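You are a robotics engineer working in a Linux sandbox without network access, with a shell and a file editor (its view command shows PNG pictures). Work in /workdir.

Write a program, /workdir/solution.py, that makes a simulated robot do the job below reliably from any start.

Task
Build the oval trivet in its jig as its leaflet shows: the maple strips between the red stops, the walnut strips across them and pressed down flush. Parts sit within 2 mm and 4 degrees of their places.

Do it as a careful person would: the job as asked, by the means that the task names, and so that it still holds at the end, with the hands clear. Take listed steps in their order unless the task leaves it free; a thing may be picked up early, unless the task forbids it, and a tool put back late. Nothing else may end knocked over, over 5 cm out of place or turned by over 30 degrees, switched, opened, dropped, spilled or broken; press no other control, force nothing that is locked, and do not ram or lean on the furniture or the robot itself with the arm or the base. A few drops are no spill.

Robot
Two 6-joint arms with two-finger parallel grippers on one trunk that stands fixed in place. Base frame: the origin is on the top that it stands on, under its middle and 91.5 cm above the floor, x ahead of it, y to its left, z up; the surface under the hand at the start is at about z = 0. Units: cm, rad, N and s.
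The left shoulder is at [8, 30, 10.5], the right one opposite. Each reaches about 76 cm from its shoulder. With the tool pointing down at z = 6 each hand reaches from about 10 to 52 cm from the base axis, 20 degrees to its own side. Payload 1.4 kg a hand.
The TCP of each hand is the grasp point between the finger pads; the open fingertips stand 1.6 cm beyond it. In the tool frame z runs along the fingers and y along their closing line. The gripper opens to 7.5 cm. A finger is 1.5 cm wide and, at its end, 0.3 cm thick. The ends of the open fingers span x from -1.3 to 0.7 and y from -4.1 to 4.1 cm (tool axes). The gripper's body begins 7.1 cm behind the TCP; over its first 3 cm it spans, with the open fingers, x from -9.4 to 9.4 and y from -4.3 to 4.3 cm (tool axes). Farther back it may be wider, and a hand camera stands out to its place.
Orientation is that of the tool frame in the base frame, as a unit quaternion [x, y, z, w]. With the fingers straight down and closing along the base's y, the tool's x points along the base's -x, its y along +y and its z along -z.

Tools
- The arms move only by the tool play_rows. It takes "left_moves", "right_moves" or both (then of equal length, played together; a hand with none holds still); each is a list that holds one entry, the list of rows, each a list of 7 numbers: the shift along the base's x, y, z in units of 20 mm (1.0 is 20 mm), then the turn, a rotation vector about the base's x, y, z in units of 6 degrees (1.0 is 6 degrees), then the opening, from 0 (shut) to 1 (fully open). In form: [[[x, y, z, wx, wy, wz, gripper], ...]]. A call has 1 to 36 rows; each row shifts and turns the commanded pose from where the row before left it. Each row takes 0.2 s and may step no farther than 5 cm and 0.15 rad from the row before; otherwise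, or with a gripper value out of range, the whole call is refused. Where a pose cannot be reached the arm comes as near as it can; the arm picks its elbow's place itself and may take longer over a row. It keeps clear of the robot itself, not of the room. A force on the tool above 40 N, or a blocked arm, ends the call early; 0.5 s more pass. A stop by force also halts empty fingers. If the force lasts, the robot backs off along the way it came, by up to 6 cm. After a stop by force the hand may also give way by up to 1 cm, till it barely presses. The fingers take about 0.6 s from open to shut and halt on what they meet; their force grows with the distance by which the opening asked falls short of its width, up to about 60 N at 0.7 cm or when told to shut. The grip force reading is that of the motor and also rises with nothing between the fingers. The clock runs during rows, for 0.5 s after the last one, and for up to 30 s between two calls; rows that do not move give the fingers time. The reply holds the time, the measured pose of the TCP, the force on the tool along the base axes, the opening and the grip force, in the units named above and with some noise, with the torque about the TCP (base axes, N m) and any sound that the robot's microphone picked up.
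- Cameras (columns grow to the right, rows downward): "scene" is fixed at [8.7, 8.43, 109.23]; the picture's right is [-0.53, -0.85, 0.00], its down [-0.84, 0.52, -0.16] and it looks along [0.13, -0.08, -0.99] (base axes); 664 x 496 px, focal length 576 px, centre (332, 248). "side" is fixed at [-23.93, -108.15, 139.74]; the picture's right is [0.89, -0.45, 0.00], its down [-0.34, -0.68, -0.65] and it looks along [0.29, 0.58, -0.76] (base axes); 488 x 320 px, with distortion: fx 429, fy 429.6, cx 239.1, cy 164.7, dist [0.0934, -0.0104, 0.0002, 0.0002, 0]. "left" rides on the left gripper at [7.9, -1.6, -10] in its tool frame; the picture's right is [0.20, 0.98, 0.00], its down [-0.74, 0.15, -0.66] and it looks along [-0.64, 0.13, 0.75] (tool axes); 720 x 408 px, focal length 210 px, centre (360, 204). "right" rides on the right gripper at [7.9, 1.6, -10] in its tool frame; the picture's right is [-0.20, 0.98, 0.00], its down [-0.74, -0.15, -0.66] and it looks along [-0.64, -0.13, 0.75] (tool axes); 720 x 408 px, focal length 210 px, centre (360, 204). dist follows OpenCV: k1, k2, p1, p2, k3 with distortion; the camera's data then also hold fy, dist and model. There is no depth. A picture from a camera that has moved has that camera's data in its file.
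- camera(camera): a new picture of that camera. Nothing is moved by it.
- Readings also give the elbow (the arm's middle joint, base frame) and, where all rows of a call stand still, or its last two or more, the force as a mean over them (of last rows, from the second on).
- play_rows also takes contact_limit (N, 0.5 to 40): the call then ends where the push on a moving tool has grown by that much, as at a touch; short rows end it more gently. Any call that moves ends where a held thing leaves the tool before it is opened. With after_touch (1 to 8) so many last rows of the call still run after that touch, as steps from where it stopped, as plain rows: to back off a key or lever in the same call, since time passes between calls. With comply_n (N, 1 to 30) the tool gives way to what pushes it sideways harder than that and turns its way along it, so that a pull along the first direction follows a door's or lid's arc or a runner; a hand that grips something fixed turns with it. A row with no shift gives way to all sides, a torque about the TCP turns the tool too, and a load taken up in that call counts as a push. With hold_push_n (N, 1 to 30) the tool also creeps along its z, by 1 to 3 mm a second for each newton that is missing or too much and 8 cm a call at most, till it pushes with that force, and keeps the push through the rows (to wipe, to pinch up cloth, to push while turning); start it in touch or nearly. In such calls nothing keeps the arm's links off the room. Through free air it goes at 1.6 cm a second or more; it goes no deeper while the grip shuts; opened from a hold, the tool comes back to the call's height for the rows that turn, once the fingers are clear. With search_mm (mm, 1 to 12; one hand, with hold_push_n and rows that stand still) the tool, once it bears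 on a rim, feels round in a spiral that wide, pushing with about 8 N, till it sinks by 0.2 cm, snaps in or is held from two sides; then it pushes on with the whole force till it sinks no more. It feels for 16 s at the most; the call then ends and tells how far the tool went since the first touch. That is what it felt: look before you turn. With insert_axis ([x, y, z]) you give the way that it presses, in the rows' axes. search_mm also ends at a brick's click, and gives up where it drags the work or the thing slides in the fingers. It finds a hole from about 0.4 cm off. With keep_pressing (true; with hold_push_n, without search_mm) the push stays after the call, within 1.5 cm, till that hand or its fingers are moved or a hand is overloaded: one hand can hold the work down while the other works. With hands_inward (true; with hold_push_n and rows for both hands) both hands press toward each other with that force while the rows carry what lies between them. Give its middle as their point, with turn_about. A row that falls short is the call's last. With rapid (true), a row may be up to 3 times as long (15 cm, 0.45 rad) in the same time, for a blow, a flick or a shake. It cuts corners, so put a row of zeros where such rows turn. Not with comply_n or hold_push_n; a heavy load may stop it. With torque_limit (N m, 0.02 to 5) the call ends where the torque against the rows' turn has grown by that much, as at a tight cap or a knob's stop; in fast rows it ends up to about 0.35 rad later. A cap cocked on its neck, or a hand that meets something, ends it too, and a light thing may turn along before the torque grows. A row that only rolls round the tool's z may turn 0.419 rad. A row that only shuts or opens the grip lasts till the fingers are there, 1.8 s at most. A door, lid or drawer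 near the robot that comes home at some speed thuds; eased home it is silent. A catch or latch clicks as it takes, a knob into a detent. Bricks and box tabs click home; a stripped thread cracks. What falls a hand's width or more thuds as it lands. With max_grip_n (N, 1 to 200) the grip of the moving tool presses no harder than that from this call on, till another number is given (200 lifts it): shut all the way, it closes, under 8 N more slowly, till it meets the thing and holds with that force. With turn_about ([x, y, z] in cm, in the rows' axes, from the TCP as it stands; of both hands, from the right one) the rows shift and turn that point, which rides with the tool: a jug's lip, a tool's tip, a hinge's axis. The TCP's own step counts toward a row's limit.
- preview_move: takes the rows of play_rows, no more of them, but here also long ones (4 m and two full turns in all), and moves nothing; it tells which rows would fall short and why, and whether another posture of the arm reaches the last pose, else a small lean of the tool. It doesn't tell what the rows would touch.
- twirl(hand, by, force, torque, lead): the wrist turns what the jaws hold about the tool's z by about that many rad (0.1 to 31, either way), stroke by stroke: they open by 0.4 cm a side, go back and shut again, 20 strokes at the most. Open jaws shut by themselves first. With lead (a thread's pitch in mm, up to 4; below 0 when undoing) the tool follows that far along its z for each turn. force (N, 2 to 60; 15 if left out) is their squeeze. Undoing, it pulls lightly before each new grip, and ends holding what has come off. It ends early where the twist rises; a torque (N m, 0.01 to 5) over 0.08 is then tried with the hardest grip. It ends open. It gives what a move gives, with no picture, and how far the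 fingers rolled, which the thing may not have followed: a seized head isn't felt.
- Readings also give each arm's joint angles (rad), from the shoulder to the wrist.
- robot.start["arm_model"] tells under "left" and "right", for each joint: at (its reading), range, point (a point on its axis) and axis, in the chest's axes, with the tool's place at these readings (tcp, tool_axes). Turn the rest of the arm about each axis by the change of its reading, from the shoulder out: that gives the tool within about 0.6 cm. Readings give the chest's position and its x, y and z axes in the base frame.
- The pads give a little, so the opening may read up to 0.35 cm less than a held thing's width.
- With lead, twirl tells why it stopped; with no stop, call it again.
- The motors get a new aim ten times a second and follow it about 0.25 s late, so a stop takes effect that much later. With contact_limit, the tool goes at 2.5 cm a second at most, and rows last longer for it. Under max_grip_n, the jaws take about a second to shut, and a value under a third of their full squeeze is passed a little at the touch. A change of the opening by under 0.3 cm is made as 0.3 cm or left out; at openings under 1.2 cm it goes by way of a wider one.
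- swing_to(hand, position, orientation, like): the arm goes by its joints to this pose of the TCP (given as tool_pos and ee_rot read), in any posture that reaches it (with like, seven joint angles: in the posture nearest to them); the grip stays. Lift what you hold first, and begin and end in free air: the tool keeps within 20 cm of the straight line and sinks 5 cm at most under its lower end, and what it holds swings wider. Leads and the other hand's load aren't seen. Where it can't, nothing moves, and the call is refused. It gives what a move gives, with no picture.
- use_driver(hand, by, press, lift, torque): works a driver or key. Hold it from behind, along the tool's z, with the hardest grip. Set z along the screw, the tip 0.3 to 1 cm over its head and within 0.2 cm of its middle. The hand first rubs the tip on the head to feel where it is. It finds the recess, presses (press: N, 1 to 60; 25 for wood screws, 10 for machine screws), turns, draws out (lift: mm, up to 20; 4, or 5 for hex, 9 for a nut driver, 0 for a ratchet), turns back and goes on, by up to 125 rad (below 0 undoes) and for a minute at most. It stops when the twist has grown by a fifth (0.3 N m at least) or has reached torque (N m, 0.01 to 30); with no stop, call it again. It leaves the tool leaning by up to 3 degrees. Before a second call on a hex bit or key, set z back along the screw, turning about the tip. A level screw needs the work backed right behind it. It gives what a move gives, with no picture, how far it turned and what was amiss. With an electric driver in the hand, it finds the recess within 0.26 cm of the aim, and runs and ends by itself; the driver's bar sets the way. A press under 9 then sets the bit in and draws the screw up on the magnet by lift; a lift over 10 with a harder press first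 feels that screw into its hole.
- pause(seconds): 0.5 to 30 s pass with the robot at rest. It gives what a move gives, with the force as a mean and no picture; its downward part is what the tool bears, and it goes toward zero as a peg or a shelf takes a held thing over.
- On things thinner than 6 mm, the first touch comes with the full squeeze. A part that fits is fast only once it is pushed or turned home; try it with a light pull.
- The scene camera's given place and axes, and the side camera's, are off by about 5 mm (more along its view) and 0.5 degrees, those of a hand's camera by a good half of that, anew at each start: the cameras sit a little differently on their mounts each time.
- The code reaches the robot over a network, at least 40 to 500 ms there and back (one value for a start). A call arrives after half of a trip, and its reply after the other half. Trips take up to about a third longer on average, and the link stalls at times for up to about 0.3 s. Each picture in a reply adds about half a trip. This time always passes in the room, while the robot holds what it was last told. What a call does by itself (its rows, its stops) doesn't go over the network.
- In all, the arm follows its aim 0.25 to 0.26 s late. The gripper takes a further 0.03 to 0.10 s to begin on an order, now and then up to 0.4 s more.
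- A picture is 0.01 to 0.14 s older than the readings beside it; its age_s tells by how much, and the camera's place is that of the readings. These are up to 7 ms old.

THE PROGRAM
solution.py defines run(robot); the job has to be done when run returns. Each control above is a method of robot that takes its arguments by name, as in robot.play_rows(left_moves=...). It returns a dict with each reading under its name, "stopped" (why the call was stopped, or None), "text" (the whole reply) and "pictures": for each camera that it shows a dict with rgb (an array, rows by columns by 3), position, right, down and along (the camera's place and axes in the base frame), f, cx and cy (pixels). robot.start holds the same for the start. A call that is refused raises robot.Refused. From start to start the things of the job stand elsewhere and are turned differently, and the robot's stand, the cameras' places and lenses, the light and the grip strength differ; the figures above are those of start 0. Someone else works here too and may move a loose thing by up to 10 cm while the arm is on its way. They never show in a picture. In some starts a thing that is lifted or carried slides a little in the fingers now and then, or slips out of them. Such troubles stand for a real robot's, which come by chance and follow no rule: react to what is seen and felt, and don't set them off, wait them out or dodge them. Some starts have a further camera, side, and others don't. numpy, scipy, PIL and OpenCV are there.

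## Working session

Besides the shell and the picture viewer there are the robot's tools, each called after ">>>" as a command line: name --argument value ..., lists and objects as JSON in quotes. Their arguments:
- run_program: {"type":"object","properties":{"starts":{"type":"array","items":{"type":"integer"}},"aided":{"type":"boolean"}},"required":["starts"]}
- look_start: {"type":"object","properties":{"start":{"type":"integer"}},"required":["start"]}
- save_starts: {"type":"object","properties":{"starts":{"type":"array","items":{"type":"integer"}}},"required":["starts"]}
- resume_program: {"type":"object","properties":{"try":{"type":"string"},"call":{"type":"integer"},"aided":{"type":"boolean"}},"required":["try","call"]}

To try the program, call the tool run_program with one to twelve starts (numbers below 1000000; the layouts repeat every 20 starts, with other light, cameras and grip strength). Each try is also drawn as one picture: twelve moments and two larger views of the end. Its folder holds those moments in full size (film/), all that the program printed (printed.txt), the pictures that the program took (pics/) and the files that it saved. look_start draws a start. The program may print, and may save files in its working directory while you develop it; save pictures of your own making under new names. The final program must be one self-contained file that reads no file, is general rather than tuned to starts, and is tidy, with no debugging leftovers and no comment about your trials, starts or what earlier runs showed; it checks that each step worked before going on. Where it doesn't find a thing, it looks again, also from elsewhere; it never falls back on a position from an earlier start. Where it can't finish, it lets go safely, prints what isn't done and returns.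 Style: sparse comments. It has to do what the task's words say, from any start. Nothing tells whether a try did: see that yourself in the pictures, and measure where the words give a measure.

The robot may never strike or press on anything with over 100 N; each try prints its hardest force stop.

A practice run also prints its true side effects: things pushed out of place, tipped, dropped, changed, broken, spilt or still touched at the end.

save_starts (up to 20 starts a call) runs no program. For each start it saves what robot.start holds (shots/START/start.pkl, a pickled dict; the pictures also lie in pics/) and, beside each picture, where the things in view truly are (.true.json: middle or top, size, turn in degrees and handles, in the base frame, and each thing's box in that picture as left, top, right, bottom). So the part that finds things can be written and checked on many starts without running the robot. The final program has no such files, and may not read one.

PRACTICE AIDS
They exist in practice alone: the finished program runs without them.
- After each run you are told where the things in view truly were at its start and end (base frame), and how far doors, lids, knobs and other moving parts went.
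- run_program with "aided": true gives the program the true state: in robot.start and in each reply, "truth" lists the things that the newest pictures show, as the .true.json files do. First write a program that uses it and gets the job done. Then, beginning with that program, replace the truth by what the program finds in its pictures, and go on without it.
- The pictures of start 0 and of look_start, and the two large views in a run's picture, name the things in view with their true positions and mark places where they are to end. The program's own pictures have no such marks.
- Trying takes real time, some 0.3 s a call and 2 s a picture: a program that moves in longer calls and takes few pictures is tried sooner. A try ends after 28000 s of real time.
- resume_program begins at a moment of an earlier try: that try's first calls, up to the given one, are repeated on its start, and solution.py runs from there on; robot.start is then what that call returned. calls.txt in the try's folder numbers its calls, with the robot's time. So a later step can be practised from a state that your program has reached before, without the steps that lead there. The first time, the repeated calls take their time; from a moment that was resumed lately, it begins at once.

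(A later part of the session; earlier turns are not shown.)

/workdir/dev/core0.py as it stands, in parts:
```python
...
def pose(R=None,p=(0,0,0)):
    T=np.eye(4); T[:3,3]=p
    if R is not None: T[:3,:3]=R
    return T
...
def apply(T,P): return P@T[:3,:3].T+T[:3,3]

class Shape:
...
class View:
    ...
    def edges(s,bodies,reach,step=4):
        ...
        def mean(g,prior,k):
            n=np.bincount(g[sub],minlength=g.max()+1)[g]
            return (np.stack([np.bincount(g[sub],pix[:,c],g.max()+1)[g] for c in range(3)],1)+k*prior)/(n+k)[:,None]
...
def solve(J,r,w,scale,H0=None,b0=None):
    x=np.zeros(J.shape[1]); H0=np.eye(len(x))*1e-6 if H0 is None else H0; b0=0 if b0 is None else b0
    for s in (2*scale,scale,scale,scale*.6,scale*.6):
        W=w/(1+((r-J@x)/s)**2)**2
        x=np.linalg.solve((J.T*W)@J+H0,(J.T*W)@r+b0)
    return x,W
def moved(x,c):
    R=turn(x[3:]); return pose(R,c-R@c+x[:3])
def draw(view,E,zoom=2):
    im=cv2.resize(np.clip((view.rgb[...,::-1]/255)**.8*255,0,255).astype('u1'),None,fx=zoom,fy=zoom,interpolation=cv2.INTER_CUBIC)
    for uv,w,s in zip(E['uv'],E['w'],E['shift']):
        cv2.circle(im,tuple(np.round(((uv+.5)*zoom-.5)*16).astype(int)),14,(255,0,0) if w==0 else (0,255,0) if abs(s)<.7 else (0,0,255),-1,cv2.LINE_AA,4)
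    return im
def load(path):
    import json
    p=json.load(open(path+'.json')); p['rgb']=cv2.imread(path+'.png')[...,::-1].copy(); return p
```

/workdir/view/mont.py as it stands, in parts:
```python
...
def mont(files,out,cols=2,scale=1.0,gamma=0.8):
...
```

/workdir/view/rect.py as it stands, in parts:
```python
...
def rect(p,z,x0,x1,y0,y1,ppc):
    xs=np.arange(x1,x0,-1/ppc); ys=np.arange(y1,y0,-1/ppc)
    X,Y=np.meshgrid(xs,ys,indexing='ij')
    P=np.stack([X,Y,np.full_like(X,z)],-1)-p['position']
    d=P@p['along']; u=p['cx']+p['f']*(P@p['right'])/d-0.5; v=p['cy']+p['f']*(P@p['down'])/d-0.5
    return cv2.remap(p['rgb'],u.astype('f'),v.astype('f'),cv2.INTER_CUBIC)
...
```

```bash
cd /workdir; cut -c1-120 runs/005_start2/log.txt | sed 's/\[0. 0. 0.\]/0/g; s/None False//'; ls runs/005_start2/pics/*.png | xargs -n1 basename | tr '\n' ' '
```

```text
r [ -8. -22.  -2.] [0. 5. 0.] [31.93, -51.69, 11.1] [ 0.3  4.2 -0.3] [-2.2, 1.3, -0.5] 7.51 
r 0 0 [31.94, -51.7, 11.1] [ 0.3  4.1 -0.3] [-1.5, 0.2, -0.6] 7.51 
r 0 0 [31.99, -51.78, 11.11] [ 0.3  4.4 -0.3] [-1.4, 0.8, -1.1] 5.29 
r 0 0 [31.9, -51.76, 11.07] [ 0.5  4.5 -0.5] [1.5, 0.0, 0.7] 3.0 
r 0 0 [31.91, -51.75, 11.05] [ 0.5  4.5 -0.5] [-0.2, 1.2, 0.3] 1.18 
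r 0 0 [31.88, -51.79, 11.05] [ 0.5  4.5 -0.6] [0.5, -0.6, 0.0] 0.0 
l [-8. -8.  0.] 0 [32.01, 21.73, 10.94] [-0.5 -0.1  0. ] [0.8, 0.3, 0.4] 7.51 
l 0 0 [31.99, 21.74, 10.94] [-0.5 -0.1  0. ] [2.2, -0.6, 0.2] 7.51 
l 0 0 [32.01, 21.66, 10.97] [-0.5 -0.2 -0.2] [1.0, -0.8, 1.2] 5.29 
l 0 0 [32.01, 21.69, 10.95] [-0.3 -0.2  0. ] [1.3, 0.1, 1.1] 3.0 
l 0 0 [32.01, 21.8, 10.94] [-0.3 -0.5  0.1] [0.6, -0.7, 0.5] 1.18 
l 0 0 [32.1, 21.74, 11.07] [-0.5 -0.6  0.1] [-1.2, 0.7, 0.1] 0.0 
l [ 0. -8. -3.] [  0.   0. -90.] [31.93, 13.85, 8.17] [ -0.5   0.1 -89.4] [0.2, 0.4, 0.4] 1.18 
l [-2. -6.  0.] 0 [30.01, 7.71, 8.12] [ -0.6  -0.5 -90.2] [-1.4, 0.9, -0.7] 1.18 
l [0.1 0.  0. ] 0 [30.12, 7.67, 8.13] [ -0.6  -0.5 -90.2] [-0.9, 1.7, 0.2] 1.18 
l [0.1 0.  0. ] 0 [30.17, 7.73, 8.07] [ -0.6  -0.3 -90. ] [0.2, 0.1, 0.0] 1.18 
l [0.1 0.  0. ] 0 [30.29, 7.73, 8.13] [ -0.6  -0.3 -89.8] [-0.8, 1.2, 0.2] 1.18 
l [0.1 0.  0. ] 0 [30.33, 7.76, 8.04] [ -0.5  -0.3 -89.8] [-0.9, 1.0, -0.1] 1.18 
l [0.1 0.  0. ] 0 [30.46, 7.69, 8.1] [ -0.6  -0.3 -89.7] [-1.2, 1.9, -0.7] 1.18 
l [0.1 0.  0. ] 0 [30.58, 7.63, 8.13] [ -0.6  -0.4 -89.6] [-1.4, 1.0, 0.0] 1.18 
l [-0.1 -0.  -0. ] 0 [30.47, 7.7, 8.02] [ -0.6  -0.1 -89.7] [0.7, -0.3, 0.5] 1.18 
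l [-0.1 -0.  -0. ] 0 [30.46, 7.71, 8.02] [ -0.6  -0.1 -89.7] [0.8, -1.3, 0.7] 1.18 
l [-0.1 -0.  -0. ] 0 [30.21, 7.76, 7.96] [ -0.6   0.1 -89.9] [0.1, -0.3, -0.8] 1.18 
l [-0.1 -0.  -0. ] 0 [30.11, 7.87, 8.01] [ -0.6   0.1 -89.9] [1.3, -1.3, -0.6] 1.18 
l [-0.1 -0.  -0. ] 0 [30.07, 7.78, 8.04] [ -0.6   0.1 -90. ] [1.6, -0.1, 0.9] 1.18 
l [-0.1 -0.  -0. ] 0 [29.99, 7.8, 7.97] [ -0.5   0.3 -90.2] [1.7, -0.5, 0.7] 1.18 
l [0.  0.1 0. ] 0 [29.95, 7.85, 8.03] [ -0.5   0.3 -90. ] [1.3, -1.3, 0.2] 1.18 
l [0.  0.1 0. ] 0 [29.9, 7.99, 7.99] [ -0.6   0.4 -89.9] [1.1, -0.9, 0.0] 1.18 
l [0.  0.1 0. ] 0 [29.91, 8.11, 8.05] [ -0.6   0.4 -89.8] [1.9, -0.5, 0.6] 1.18 
l [0.  0.1 0. ] 0 [29.88, 8.19, 7.98] [ -0.6   0.4 -89.8] [0.9, -2.2, -0.1] 1.18 
l [0.  0.1 0. ] 0 [29.85, 8.28, 8.04] [ -0.5   0.3 -89.7] [1.2, -0.8, -0.1] 1.18 
l [0.  0.1 0. ] 0 [29.8, 8.39, 7.98] [ -0.6   0.3 -89.6] [1.0, -1.8, 0.0] 1.18 
l [-0.  -0.1 -0. ] 0 [29.81, 8.35, 7.97] [ -0.5   0.3 -89.7] [-0.3, 0.5, -0.1] 1.18 
l [-0.  -0.1 -0. ] 0 [29.87, 8.27, 8.03] [ -0.6   0.1 -89.7] [-1.7, 1.4, -1.6] 1.18 
l [-0.  -0.1 -0. ] 0 [29.98, 8.03, 8.09] [ -0.6  -0.1 -89.8] [0.3, 0.9, 0.1] 1.18 
l [-0.  -0.1 -0. ] 0 [29.98, 8.02, 8.09] [ -0.6  -0.1 -89.8] [-0.9, 1.0, -0.5] 1.18 
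l [-0.  -0.1 -0. ] 0 [30.06, 7.86, 8.1] [ -0.6  -0.3 -89.9] [-1.3, 1.1, -0.7] 1.18 
l [-0.  -0.1 -0. ] 0 [30.02, 7.79, 8.02] [ -0.6  -0.1 -90. ] [-0.9, 0.8, -0.8] 1.18 
l [0.  0.  0.1] 0 [30.05, 7.79, 8.12] [ -0.6  -0.3 -90. ] [-0.9, 1.5, -0.7] 1.18 
l [0.  0.  0.1] 0 [29.99, 7.76, 8.16] [ -0.6  -0.1 -90. ] [-1.4, 1.4, -0.7] 1.18 
l [0.  0.  0.1] 0 [29.98, 7.76, 8.27] [ -0.6  -0.1 -90.2] [-0.3, 1.7, -1.3] 1.18 
l [0.  0.  0.1] 0 [30.04, 7.69, 8.46] [ -0.6  -0.3 -90.2] [-1.3, 1.3, -0.3] 1.18 
l [0.  0.  0.1] 0 [30.04, 7.68, 8.5] [ -0.6  -0.3 -90.2] [-0.2, 1.0, -0.3] 1.18 
l [0.  0.  0.1] 0 [30.01, 7.71, 8.55] [ -0.6  -0.1 -90.2] [-0.6, 0.6, -0.3] 1.18 
l [-0.  -0.  -0.1] 0 [30.01, 7.7, 8.54] [ -0.6  -0.1 -90.2] [0.6, -0.6, 0.5] 1.18 
l [-0.  -0.  -0.1] 0 [29.94, 7.79, 8.44] [ -0.6   0.  -90.1] [0.3, -0.1, 1.4] 1.18 
l [-0.  -0.  -0.1] 0 [29.93, 7.8, 8.45] [ -0.6   0.  -90.1] [1.4, -0.6, 0.1] 1.18 
l [-0.  -0.  -0.1] 0 [29.9, 7.83, 8.29] [ -0.6   0.1 -90.1] [-0.1, -1.1, 1.7] 1.18 
l [-0.  -0.  -0.1] 0 [29.89, 7.88, 8.16] [ -0.5   0.3 -90. ] [-0.9, -0.2, 0.7] 1.18 
l [-0.  -0.  -0.1] 0 [29.89, 7.86, 8.09] [ -0.6   0.1 -90. ] [-0.3, 0.9, 0.4] 1.18 
r [ 0. 40.  0.] [ 0. -5.  0.] [31.71, -11.88, 11.08] [ 0.7 -0.2  0.1] [-1.4, -0.4, -1.3] 1.18 
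l [0. 2. 0.] [-30.   0.   0.] [29.92, 9.82, 7.99] [-23.9 -23.2 -87.3] [1.9, 0.0, 0.1] 7.47 
r 0 [ 0.  0. 90.] [31.89, -11.73, 11.07] [ 0.4  0.3 89. ] [1.3, 1.7, 0.6] 1.18 
r 0 0 [31.89, -11.77, 11.09] [ 0.4  0.1 89.4] [-0.2, -1.8, 0.0] 7.51 
r 0 [  0.   0. -90.] [31.84, -11.87, 11.0] [ 0.3 -0.2  0.2] [0.2, 0.4, 0.0] 7.51 
000_left.png 000_right.png 000_scene.png 000_side.png 003_right.png 006_right.png 008_right.png 010_right.png 013_right.png 016_left.png 018_left.png 021_left.png 023_left.png 026_left.png 030_left.png 038_left.png 046_left.png 054_left.png 062_left.png 070_left.png 078_left.png 082_left.png 084_left.png 085_right.png 088_left.png 090_left.png 
```

```bash
cd /workdir; python3 -c "
import cv2,numpy as np
from view.mont import mont
P='runs/005_start2/pics/'
def c(f,x,y,w,h): return cv2.imread(P+f+'.png')[y:y+h,x:x+w]
ims=[c(f,180,140,380,230) for f in ('003_right','010_right','016_left','023_left')]
mont(ims,'view/r.png',2,2,0.6)
mont([P+f+'.png' for f in ('082_left','084_left','085_right','088_left')],'view/r2.png',2,1,0.6)
"
```

```text
(no output)
```

View /workdir/view/r.png

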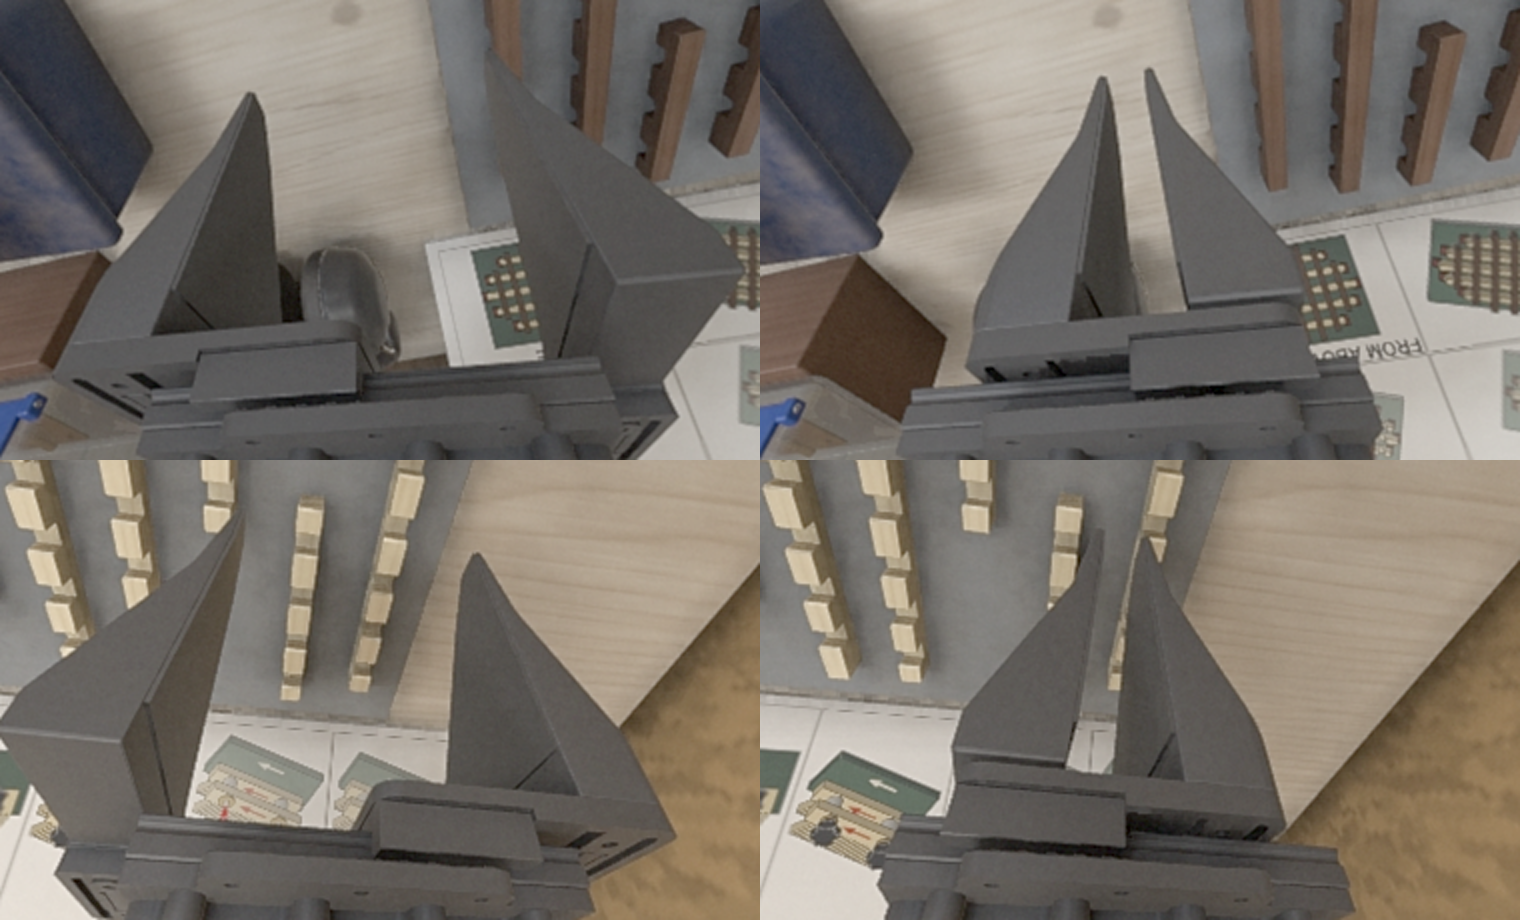

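View /workdir/view/r2.png

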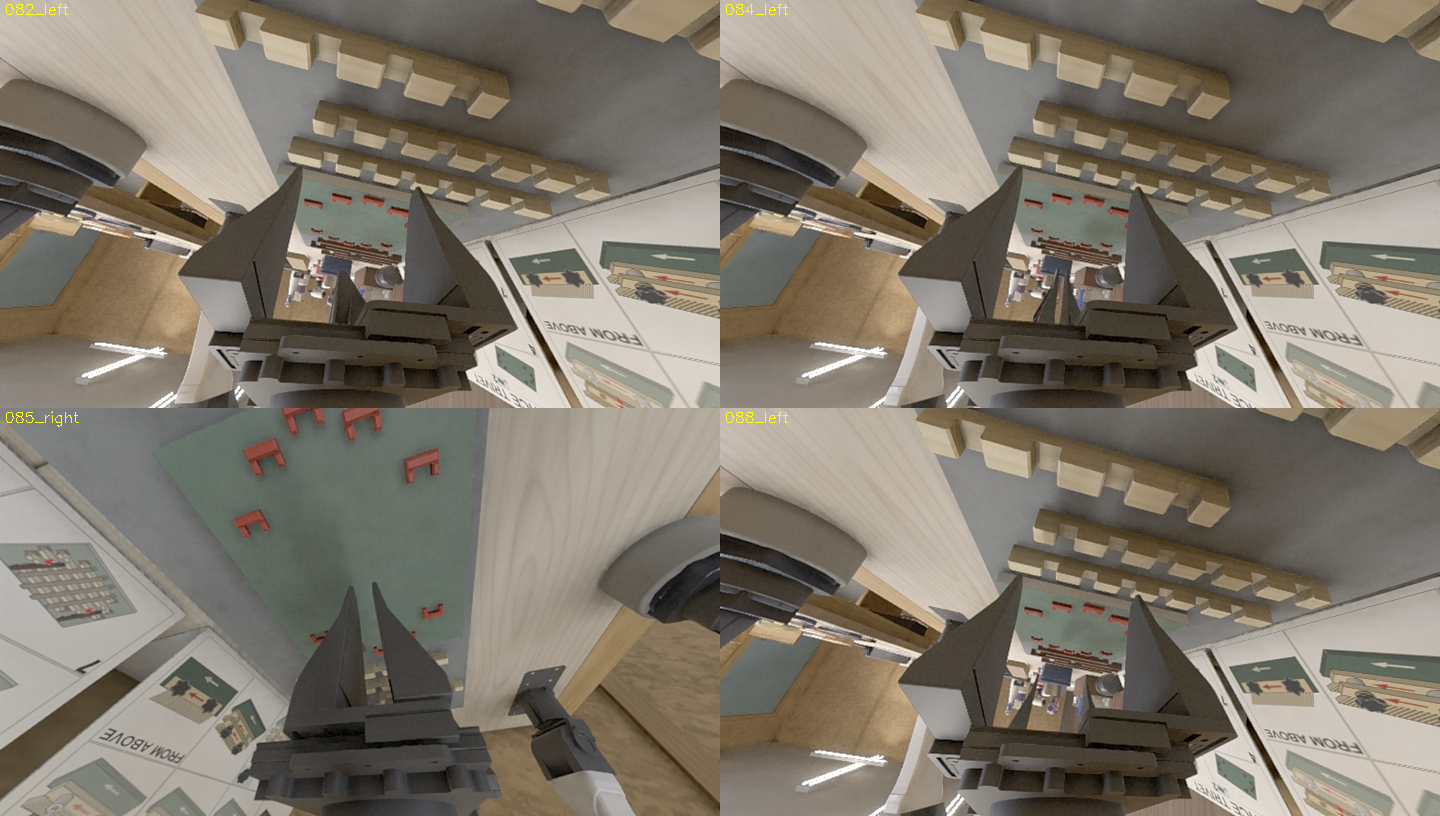

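```bash
cd /workdir; cat > dev/fing.py <<'E'
import sys,pickle; sys.path.insert(0,'.')
from dev.core0 import *
M={}
for h in ('left','right'):
    L=[]
    for s in range(20):
        d=pickle.load(open(f'shots/{s}/start.pkl','rb'))
        T=pose(Rot.from_quat(d[h+'_ee_rot']).as_matrix(),d[h+'_tool_pos'])
        L.append(inv(T)@View(d['pictures'][h]).given)
    L=np.array(L); M[h]=L.mean(0); print(h,M[h].round(4),L[:,:3,3].std(0))
def ray(h,u,v): 
    d=M[h][:3,:3]@[(u-359.5)/209.6,(v-203.5)/209.6,1]; return M[h][:3,3],d/np.linalg.norm(d)
def tri(h,obs,side):
    A=0;b=0
    for g,u,v in obs:
        o,d=ray(h,u,v); o=o-[0,side*g/2,0]; P=np.eye(3)-np.outer(d,d); A=A+P; b=b+P@o
    return np.linalg.solve(A,b).round(2)
z=lambda x,y,k=0,r=0:(180+(x-760*k)/2,140+(y-460*r)/2)
print('A tip',tri('right',[(7.51,*z(251,93)),(1.18,*z(1103,77,1))],-1))
print('B tip',tri('right',[(7.51,*z(492,48)),(1.18,*z(1149,68,1))],1))
print('B inner base',tri('right',[(7.51,*z(612,280)),(1.18,*z(1194,303,1))],1))
print('B outer base',tri('right',[(7.51,*z(743,270)),(1.18,*z(1300,296,1))],1))
print('B pad top',tri('right',[(7.51,*z(592,243)),(1.18,*z(1181,262,1))],1))
print('A pad top',tri('right',[(7.51,*z(174,290)),(1.18,*z(1079,273,1))],-1))
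print('L tip',tri('left',[(7.51,*z(241,510,0,1)),(1.18,*z(1100,530,1,1))],-1))
print('L tip',tri('left',[(7.51,*z(476,553,0,1)),(1.18,*z(1146,537,1,1))],1))
print('L inner base',tri('left',[(7.51,*z(126,740,0,1)),(1.18,*z(1064,765,1,1))],-1))
print('L outer base',tri('left',[(7.51,*z(0,725,0,1)),(1.18,*z(952,748,1,1))],-1))
def onplane(h,u,v,y):
    o,d=ray(h,u,v); return (o+d*(y-o[1])/d[1]).round(2)
for p in ((251,93),(263,115),(270,190),(276,260),(281,320),(236,135),(205,210),(174,290),(152,333),(213,328)): print(p,onplane('right',*z(*p),-3.755))
E
python3 dev/fing.py
python3 -c "
import cv2,numpy as np
from view.mont import mont
P='runs/005_start2/pics/'
def c(f,x,y,w,h): return cv2.imread(P+f+'.png')[y:y+h,x:x+w]
ims=[c('003_right',270,165,80,80),c('010_right',322,160,80,80),c('013_right',322,160,80,80)]
mont(ims,'view/r.png',3,6,0.6)"
```

```text
left [[ 2.0250e-01 -7.3860e-01 -6.4300e-01  7.8700e+00]
 [ 9.7930e-01  1.5240e-01  1.3330e-01 -1.6271e+00]
 [-4.0000e-04 -6.5670e-01  7.5420e-01 -9.9159e+00]
 [ 0.0000e+00  0.0000e+00  0.0000e+00  1.0000e+00]] [0.03555465 0.03084099 0.02689991]
right [[-2.0220e-01 -7.3850e-01 -6.4320e-01  7.8628e+00]
 [ 9.7930e-01 -1.5220e-01 -1.3310e-01  1.6222e+00]
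 [ 4.0000e-04 -6.5680e-01  7.5400e-01 -9.9868e+00]
 [ 0.0000e+00  0.0000e+00  0.0000e+00  1.0000e+00]] [0.02879697 0.03411253 0.0140377 ]
A tip [0.4  0.14 1.35]
B tip [0.63 0.49 1.14]
B inner base [ 0.15  0.86 -6.2 ]
B outer base [ 0.59  2.65 -6.47]
B pad top [ 0.42  0.73 -5.55]
A pad top [ 0.43 -0.14 -5.57]
L tip [ 0.42 -0.11  1.55]
L tip [0.35 0.26 1.63]
L inner base [ 0.28 -0.5  -6.18]
L outer base [ 0.34 -2.52 -6.12]
(251, 93) [ 0.21 -3.76  1.65]
(263, 115) [-0.91 -3.76  1.78]
(270, 190) [-2.65 -3.76 -0.3 ]
(276, 260) [-4.14 -3.76 -2.17]
(281, 320) [-5.33 -3.76 -3.69]
(236, 135) [ 0.27 -3.75 -0.57]
(205, 210) [ 0.51 -3.76 -3.57]
(174, 290) [ 0.62 -3.76 -5.69]
(152, 333) [ 0.82 -3.76 -6.63]
(213, 328) [-1.25 -3.76 -5.67]
```

View /workdir/view/r.png

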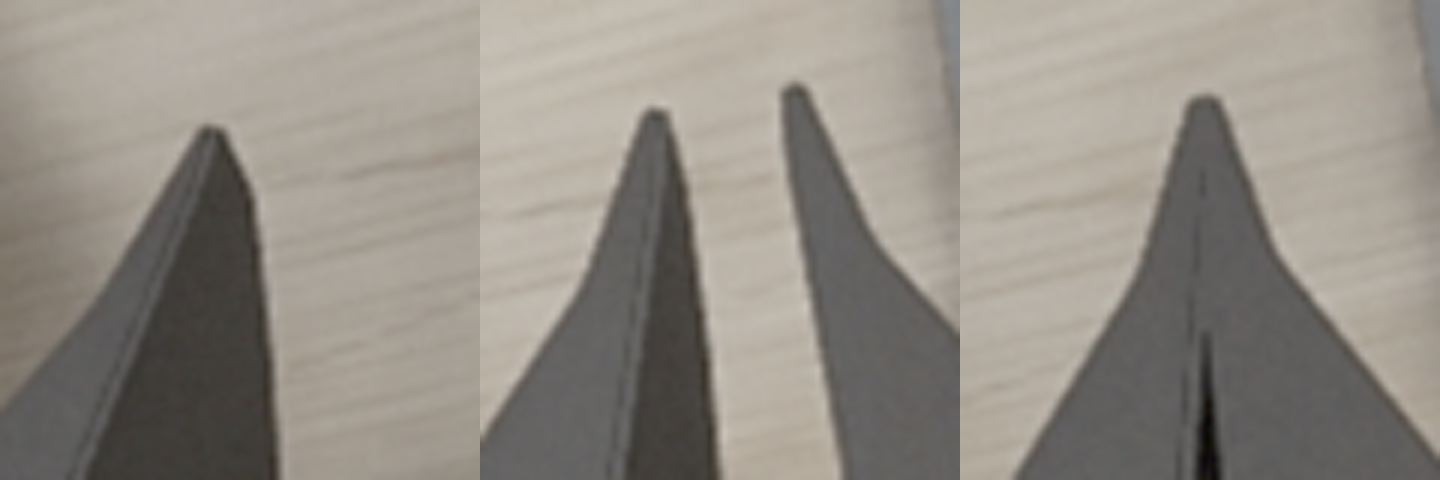

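```bash
cd /workdir; python3 -c "
import cv2,numpy as np
from view.mont import mont
P='runs/005_start2/pics/'
def c(f,x,y,w,h): return cv2.imread(P+f+'.png')[y:y+h,x:x+w]
ims=[c(f,295,250,80,80) for f in ('082_left','084_left','090_left')]
mont(ims,'view/r.png',3,6,0.6)"; ls runs/005_start2/film; python3 -c "
import cv2; print(cv2.imread('/workdir/runs/005_start2/film.png').shape)"
```

```text
00_0s.png
01_6s.png
02_16s.png
03_21s.png
04_26s.png
05_32s.png
06_42s.png
07_47s.png
08_52s.png
09_57s.png
10_68s.png
11_72s.png
(1000, 1280, 3)
```

View /workdir/view/r.png

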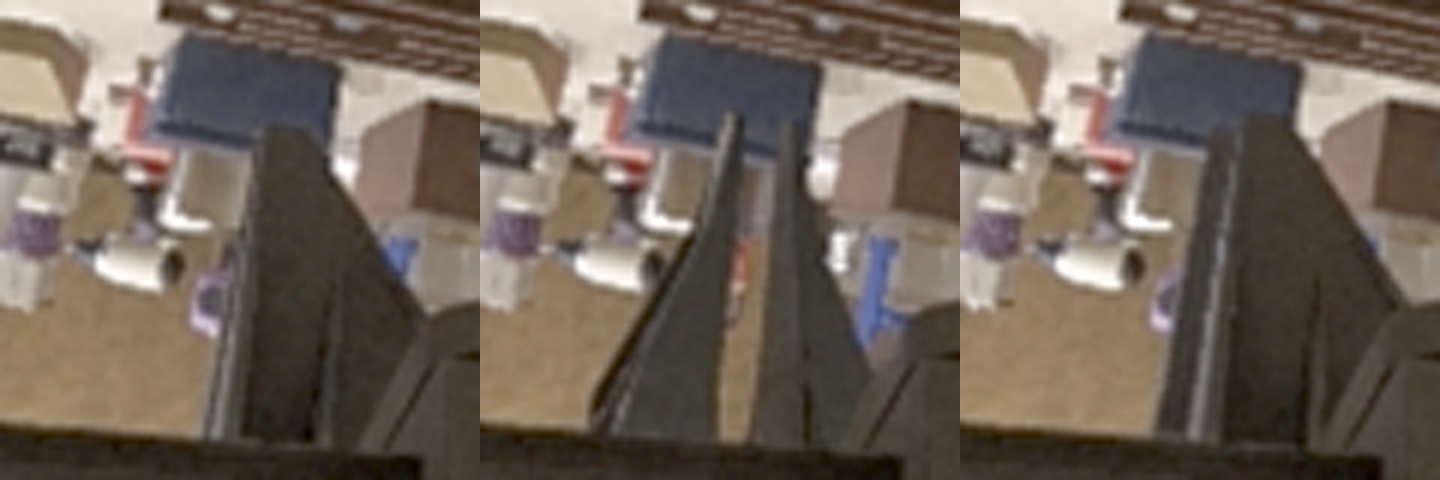

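View /workdir/runs/005_start2/film.png

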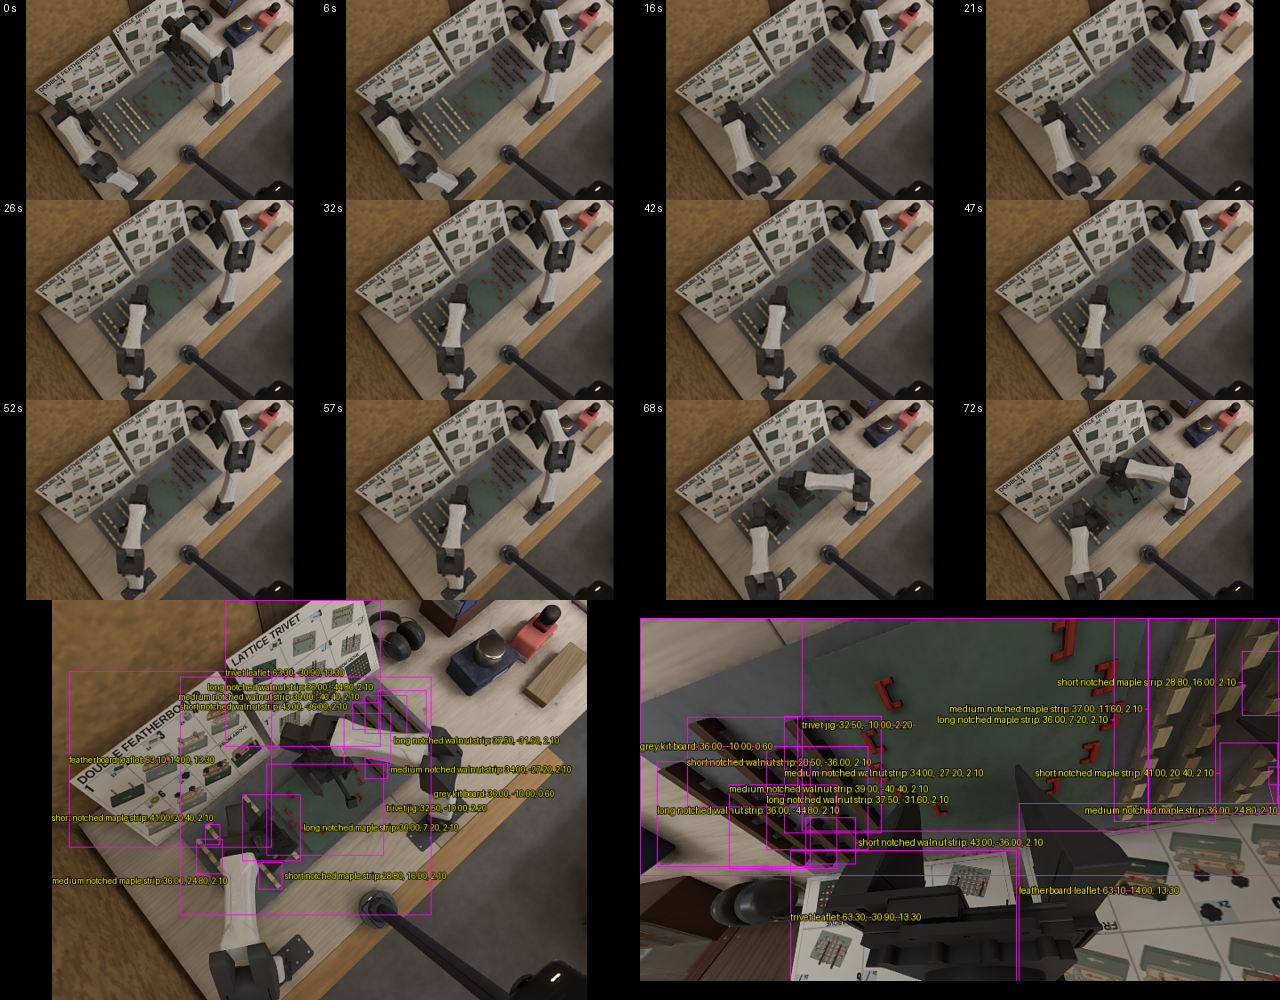

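```bash
cd /workdir; cat > dev/fing2.py <<'E'
import sys,pickle; sys.path.insert(0,'.')
from dev.core0 import *
from view.mont import mont
F0=dict(z0=1.6,n0=.3,f0=-.9,t0=.25,z1=-1.,n1=.4,t1=.65,n2=.55,f2=-5.8,t2=2.5,y2=0.0)
def fingers(g,w):
    z2=-5.6; f1=g['f0']+(g['f2']-g['f0'])*(g['z0']-g['z1'])/(g['z0']-z2); y1=g['y2']*(g['z0']-g['z1'])/(g['z0']-z2)
    F=[]
    for s in (1,-1):
        R=[]
        for z,n,f,t,y in ((z2,g['n2'],g['f2'],g['t2'],g['y2']),(g['z1'],g['n1'],f1,g['t1'],y1),(g['z0'],g['n0'],g['f0'],g['t0'],0)):
            a,b=sorted((s*(w/2+y),s*(w/2+t))); R.append([(f,a,z),(n,a,z),(n,b,z),(f,b,z)])
        F.append((R[-1],GREY))
        for lo,hi in zip(R,R[1:]): F+=[([lo[k],lo[(k+1)%4],hi[(k+1)%4],hi[k]],GREY) for k in range(4)]
    return Shape(F)
def nominal(h):
    s=1 if h=='right' else -1
    R=np.array([[-.2023*s,-.7385,-.6431],[.9793,-.1523*s,-.1332*s],[0,-.6568,.7541]])
    return pose(Rot.from_matrix(R).as_matrix(),(7.865,1.625*s,-9.95))
sets=[]
for s in range(20):
    d=pickle.load(open(f'shots/{s}/start.pkl','rb'))
    for h in ('left','right'):
        L=[(d['pictures'][h],7.5)]
        if s==2: L+=[(load(f'runs/005_start2/pics/{n:03d}_{h}'),w) for n,w in zip((6,8,10) if h=='right' else (18,21,23),(5.29,3,1.18))]+[(load(f'runs/005_start2/pics/{n:03d}_{h}'),1.18) for n in ((85,) if h=='right' else (30,))]
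        if s==1: L+=[(load(f'runs/004_start1/pics/{n:03d}_{h}'),w) for n,w in (((9,7.5),(93,7.5)) if h=='right' else ((109,1.2),(104,7.5)))]
        V=[]
        for p,w in L:
            v=View(p); v.hidden[275:]=True; V.append((v,w))
        sets.append([h,V,inv(nominal(h)),np.zeros(6)])
g=dict(F0); keys=list(g); keys.remove('z0') if 0 else None
P0=np.diag([1/.3**2]*3+[1/np.radians(.3)**2]*3)*.5
for R in (12,8,5,3,3,2,2):
    H=np.eye(len(keys))*5; b=np.zeros(len(keys)); keep=[]
    for S in sets:
        h,V,C,tot=S; Js=[];rs=[];ws=[]
        for v,w in V:
            E=v.edges([(fingers(g,w),C)],R,step=3); Jc=jac(v,E['P'],E['nor'],0); J=np.zeros((len(Jc),len(keys)))
            for k,key in enumerate(keys):
                sh=fingers({**g,key:g[key]+.01},w); e=E['e']; P=apply(C,sh.a[e]+E['t'][:,None]*(sh.b[e]-sh.a[e])); J[:,k]=((P-E['P'])*Jc[:,:3]).sum(1)/.01
            Js.append(np.c_[J,Jc]);rs.append(E['shift']);ws.append(E['w'])
        J=np.vstack(Js);r=np.concatenate(rs);w=np.concatenate(ws); n=len(keys)
        x,W=solve(J[:,n:],r,w,max(R/2,1),P0*10,-P0*10@tot)
        A=(J.T*W)@J; a=(J.T*W)@r; A[n:,n:]+=P0*10; a[n:]-=P0*10@tot
        Ai=np.linalg.inv(A[n:,n:]); H+=A[:n,:n]-A[:n,n:]@Ai@A[n:,:n]; b+=a[:n]-A[:n,n:]@Ai@a[n:]; keep.append((Ai,A[n:,:n],a[n:],((w>0)&(abs(r)<1)).mean()))
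    x=np.linalg.solve(H,b)*(R<12)
    for k,key in enumerate(keys): g[key]+=x[k]
    for S,(Ai,B,a,_) in zip(sets,keep):
        d=Ai@(a-B@x); S[2]=moved(d,np.zeros(3))@S[2]; S[3]=S[3]+d
    print({k:round(float(v),2) for k,v in g.items()},np.mean([k[3] for k in keep]).round(2))
T=np.array([S[3] for S in sets]); print(T.mean(0).round(3),T.std(0).round(3),abs(T).max(0).round(3)); print(np.round([k[3] for k in keep],2))
ims=[]
for i,j in ((5,0),(5,3),(4,0),(2,1),(20,0),(33,0)):
    h,V,C,_=sets[i]; v,w=V[j]; ims.append(draw(v,v.edges([(fingers(g,w),C)],2,step=3))[280:600,380:1100])
mont(ims,'view/r.png',2,1,.8)
E
python3 dev/fing2.py
cat > dev/col.py <<'E'
import sys,pickle,json; sys.path.insert(0,'.')
from dev.core0 import *
from view.rect import rect
for s in range(20):
    d=pickle.load(open(f'shots/{s}/start.pkl','rb')); T=json.load(open(f'shots/{s}/pics/000_scene.true.json'))['things']
    jx,jy=[x for x in T if 'jig' in x['name']][0]['centre'][:2]
    R=lambda z,a,b,c,e:rect(d['pictures']['scene'],z,jx+a,jx+b,jy+c,jy+e,5).reshape(-1,3).astype('f')+1
    grey=np.median(R(1.2,12,17,-10,10),0)
    def f(c): l=np.log(c/grey); return f'{l[1]:5.2f} {l[0]-l[1]:5.2f} {l[1]-l[2]:5.2f} |'
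    m=R(3,-5,10,15.5,19); m=np.median(m[m[:,0]>np.percentile(m[:,0],85)],0)
    w=R(3,-5,8,-19,-15.5); k=w[:,0]/w[:,2]; w=np.median(w[k>np.percentile(k,75)],0)
    r=R(3,-9,9,-13,13); k=r[:,0]/r[:,1]; r=np.median(r[k>np.percentile(k,97)],0)
    print(s,grey,'green',f(np.median(R(2.7,-5,5,-5,5),0)),'red',f(r),'maple',f(m),'waln',f(w),'table',f(np.median(R(0,-18,-14,-10,10),0)))
E
python3 dev/col.py
```

```text
{'z0': 1.6, 'n0': 0.3, 'f0': -0.9, 't0': 0.25, 'z1': -1.0, 'n1': 0.4, 't1': 0.65, 'n2': 0.55, 'f2': -5.8, 't2': 2.5, 'y2': 0.0} 0.11
{'z0': 1.72, 'n0': 0.62, 'f0': -0.67, 't0': 0.27, 'z1': -0.75, 'n1': 0.55, 't1': 0.72, 'n2': 0.7, 'f2': -6.64, 't2': 2.61, 'y2': 0.22} 0.4
{'z0': 1.63, 'n0': 0.56, 'f0': -0.69, 't0': 0.31, 'z1': -0.83, 'n1': 0.52, 't1': 0.75, 'n2': 0.63, 'f2': -7.01, 't2': 2.63, 'y2': 0.31} 0.58
{'z0': 1.5, 'n0': 0.53, 'f0': -0.7, 't0': 0.33, 'z1': -0.98, 'n1': 0.5, 't1': 0.77, 'n2': 0.6, 'f2': -7.04, 't2': 2.6, 'y2': 0.34} 0.71
{'z0': 1.48, 'n0': 0.52, 'f0': -0.7, 't0': 0.34, 'z1': -1.02, 'n1': 0.5, 't1': 0.78, 'n2': 0.6, 'f2': -7.05, 't2': 2.6, 'y2': 0.35} 0.73
{'z0': 1.46, 'n0': 0.52, 'f0': -0.7, 't0': 0.34, 'z1': -1.06, 'n1': 0.5, 't1': 0.79, 'n2': 0.59, 'f2': -7.04, 't2': 2.6, 'y2': 0.35} 0.73
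{'z0': 1.46, 'n0': 0.52, 'f0': -0.7, 't0': 0.34, 'z1': -1.09, 'n1': 0.5, 't1': 0.8, 'n2': 0.59, 'f2': -7.04, 't2': 2.6, 'y2': 0.35} 0.72
[-0.012  0.016 -0.027 -0.    -0.     0.   ] [0.122 0.177 0.213 0.001 0.001 0.002] [0.285 0.484 0.52  0.002 0.003 0.005]
[0.74 0.75 0.71 0.79 0.65 0.8  0.74 0.84 0.64 0.85 0.7  0.4  0.72 0.78
 0.65 0.79 0.68 0.46 0.6  0.72 0.63 0.85 0.7  0.82 0.74 0.85 0.74 0.8
 0.76 0.85 0.72 0.84 0.69 0.39 0.7  0.72 0.68 0.82 0.72 0.84]
0 [75. 72. 73.] green  0.01 -0.16  0.11 | red -0.56  0.78  0.17 | maple  0.61  0.11  0.23 | waln -0.47  0.31  0.21 | table  0.51  0.09  0.14 |
1 [88. 84. 79.] green  0.00 -0.13  0.11 | red -0.60  0.76  0.18 | maple  0.59  0.10  0.21 | waln -0.54  0.28  0.22 | table  0.51  0.09  0.12 |
2 [82. 80. 77.] green -0.03 -0.13  0.13 | red -0.67  0.78  0.18 | maple  0.64  0.09  0.22 | waln -0.53  0.31  0.23 | table  0.54  0.09  0.12 |
3 [103.  94.  85.] green  0.01 -0.13  0.11 | red -0.78  0.79  0.23 | maple  0.58  0.08  0.19 | waln -0.43  0.24  0.16 | table  0.49  0.07  0.11 |
4 [73. 74. 74.] green  0.01 -0.14  0.11 | red -0.75  0.86  0.19 | maple  0.57  0.11  0.25 | waln -1.47  0.42  0.27 | table  0.53  0.10  0.13 |
5 [91.5 94.  96. ] green  0.01 -0.13  0.12 | red -0.52  0.67  0.13 | maple  0.53  0.11  0.22 | waln -0.32  0.24  0.13 | table  0.49  0.08  0.12 |
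6 [88. 87. 86.] green  0.03 -0.14  0.12 | red -0.85  0.89  0.23 | maple  0.61  0.10  0.20 | waln -0.36  0.25  0.13 | table  0.52  0.08  0.13 |
7 [73. 72. 70.] green  0.00 -0.13  0.11 | red -0.69  0.80  0.15 | maple  0.61  0.10  0.23 | waln -0.52  0.29  0.21 | table  0.49  0.09  0.14 |
8 [80. 83. 85.] green -0.01 -0.14  0.11 | red -0.68  0.82  0.15 | maple  0.60  0.10  0.21 | waln -0.61  0.29  0.19 | table  0.48  0.08  0.13 |
9 [81. 80. 79.] green -0.04 -0.15  0.14 | red -0.58  0.75  0.18 | maple  0.60  0.09  0.24 | waln -0.55  0.30  0.21 | table  0.49  0.08  0.14 |
10 [89. 93. 95.] green -0.06 -0.13  0.12 | red -0.64  0.74  0.15 | maple  0.59  0.11  0.22 | waln -0.58  0.30  0.19 | table  0.48  0.10  0.12 |
11 [72. 72. 70.] green  0.09 -0.14  0.11 | red -0.64  0.84  0.18 | maple  0.69  0.10  0.22 | waln -0.41  0.29  0.15 | table  0.66  0.08  0.12 |
12 [121. 117. 109.] green -0.03 -0.13  0.11 | red -0.96  0.90  0.24 | maple  0.54  0.09  0.19 | waln -0.44  0.23  0.15 | table  0.40  0.08  0.11 |
13 [77. 82. 88.] green -0.01 -0.16  0.13 | red -0.60  0.83  0.16 | maple  0.62  0.11  0.23 | waln -0.44  0.30  0.21 | table  0.55  0.09  0.12 |
14 [79. 78. 73.] green -0.01 -0.15  0.13 | red -0.58  0.82  0.18 | maple  0.61  0.09  0.21 | waln -0.57  0.31  0.25 | table  0.54  0.07  0.14 |
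15 [86. 81. 76.] green  0.00 -0.14  0.13 | red -0.73  0.80  0.17 | maple  0.60  0.09  0.22 | waln -0.41  0.26  0.14 | table  0.45  0.09  0.13 |
16 [79. 80. 76.] green -0.04 -0.14  0.12 | red -0.58  0.79  0.20 | maple  0.62  0.10  0.23 | waln -0.47  0.31  0.22 | table  0.55  0.09  0.13 |
17 [77. 74. 70.] green  0.03 -0.15  0.13 | red -0.64  0.86  0.17 | maple  0.63  0.10  0.21 | waln -0.59  0.32  0.26 | table  0.55  0.10  0.12 |
18 [75. 72. 69.] green -0.01 -0.16  0.13 | red -0.61  0.80  0.19 | maple  0.58  0.10  0.21 | waln -0.54  0.32  0.23 | table  0.54  0.07  0.13 |
19 [82. 81. 79.] green  0.04 -0.15  0.12 | red -0.59  0.79  0.17 | maple  0.65  0.10  0.21 | waln -0.46  0.29  0.19 | table  0.54  0.08  0.13 |
```

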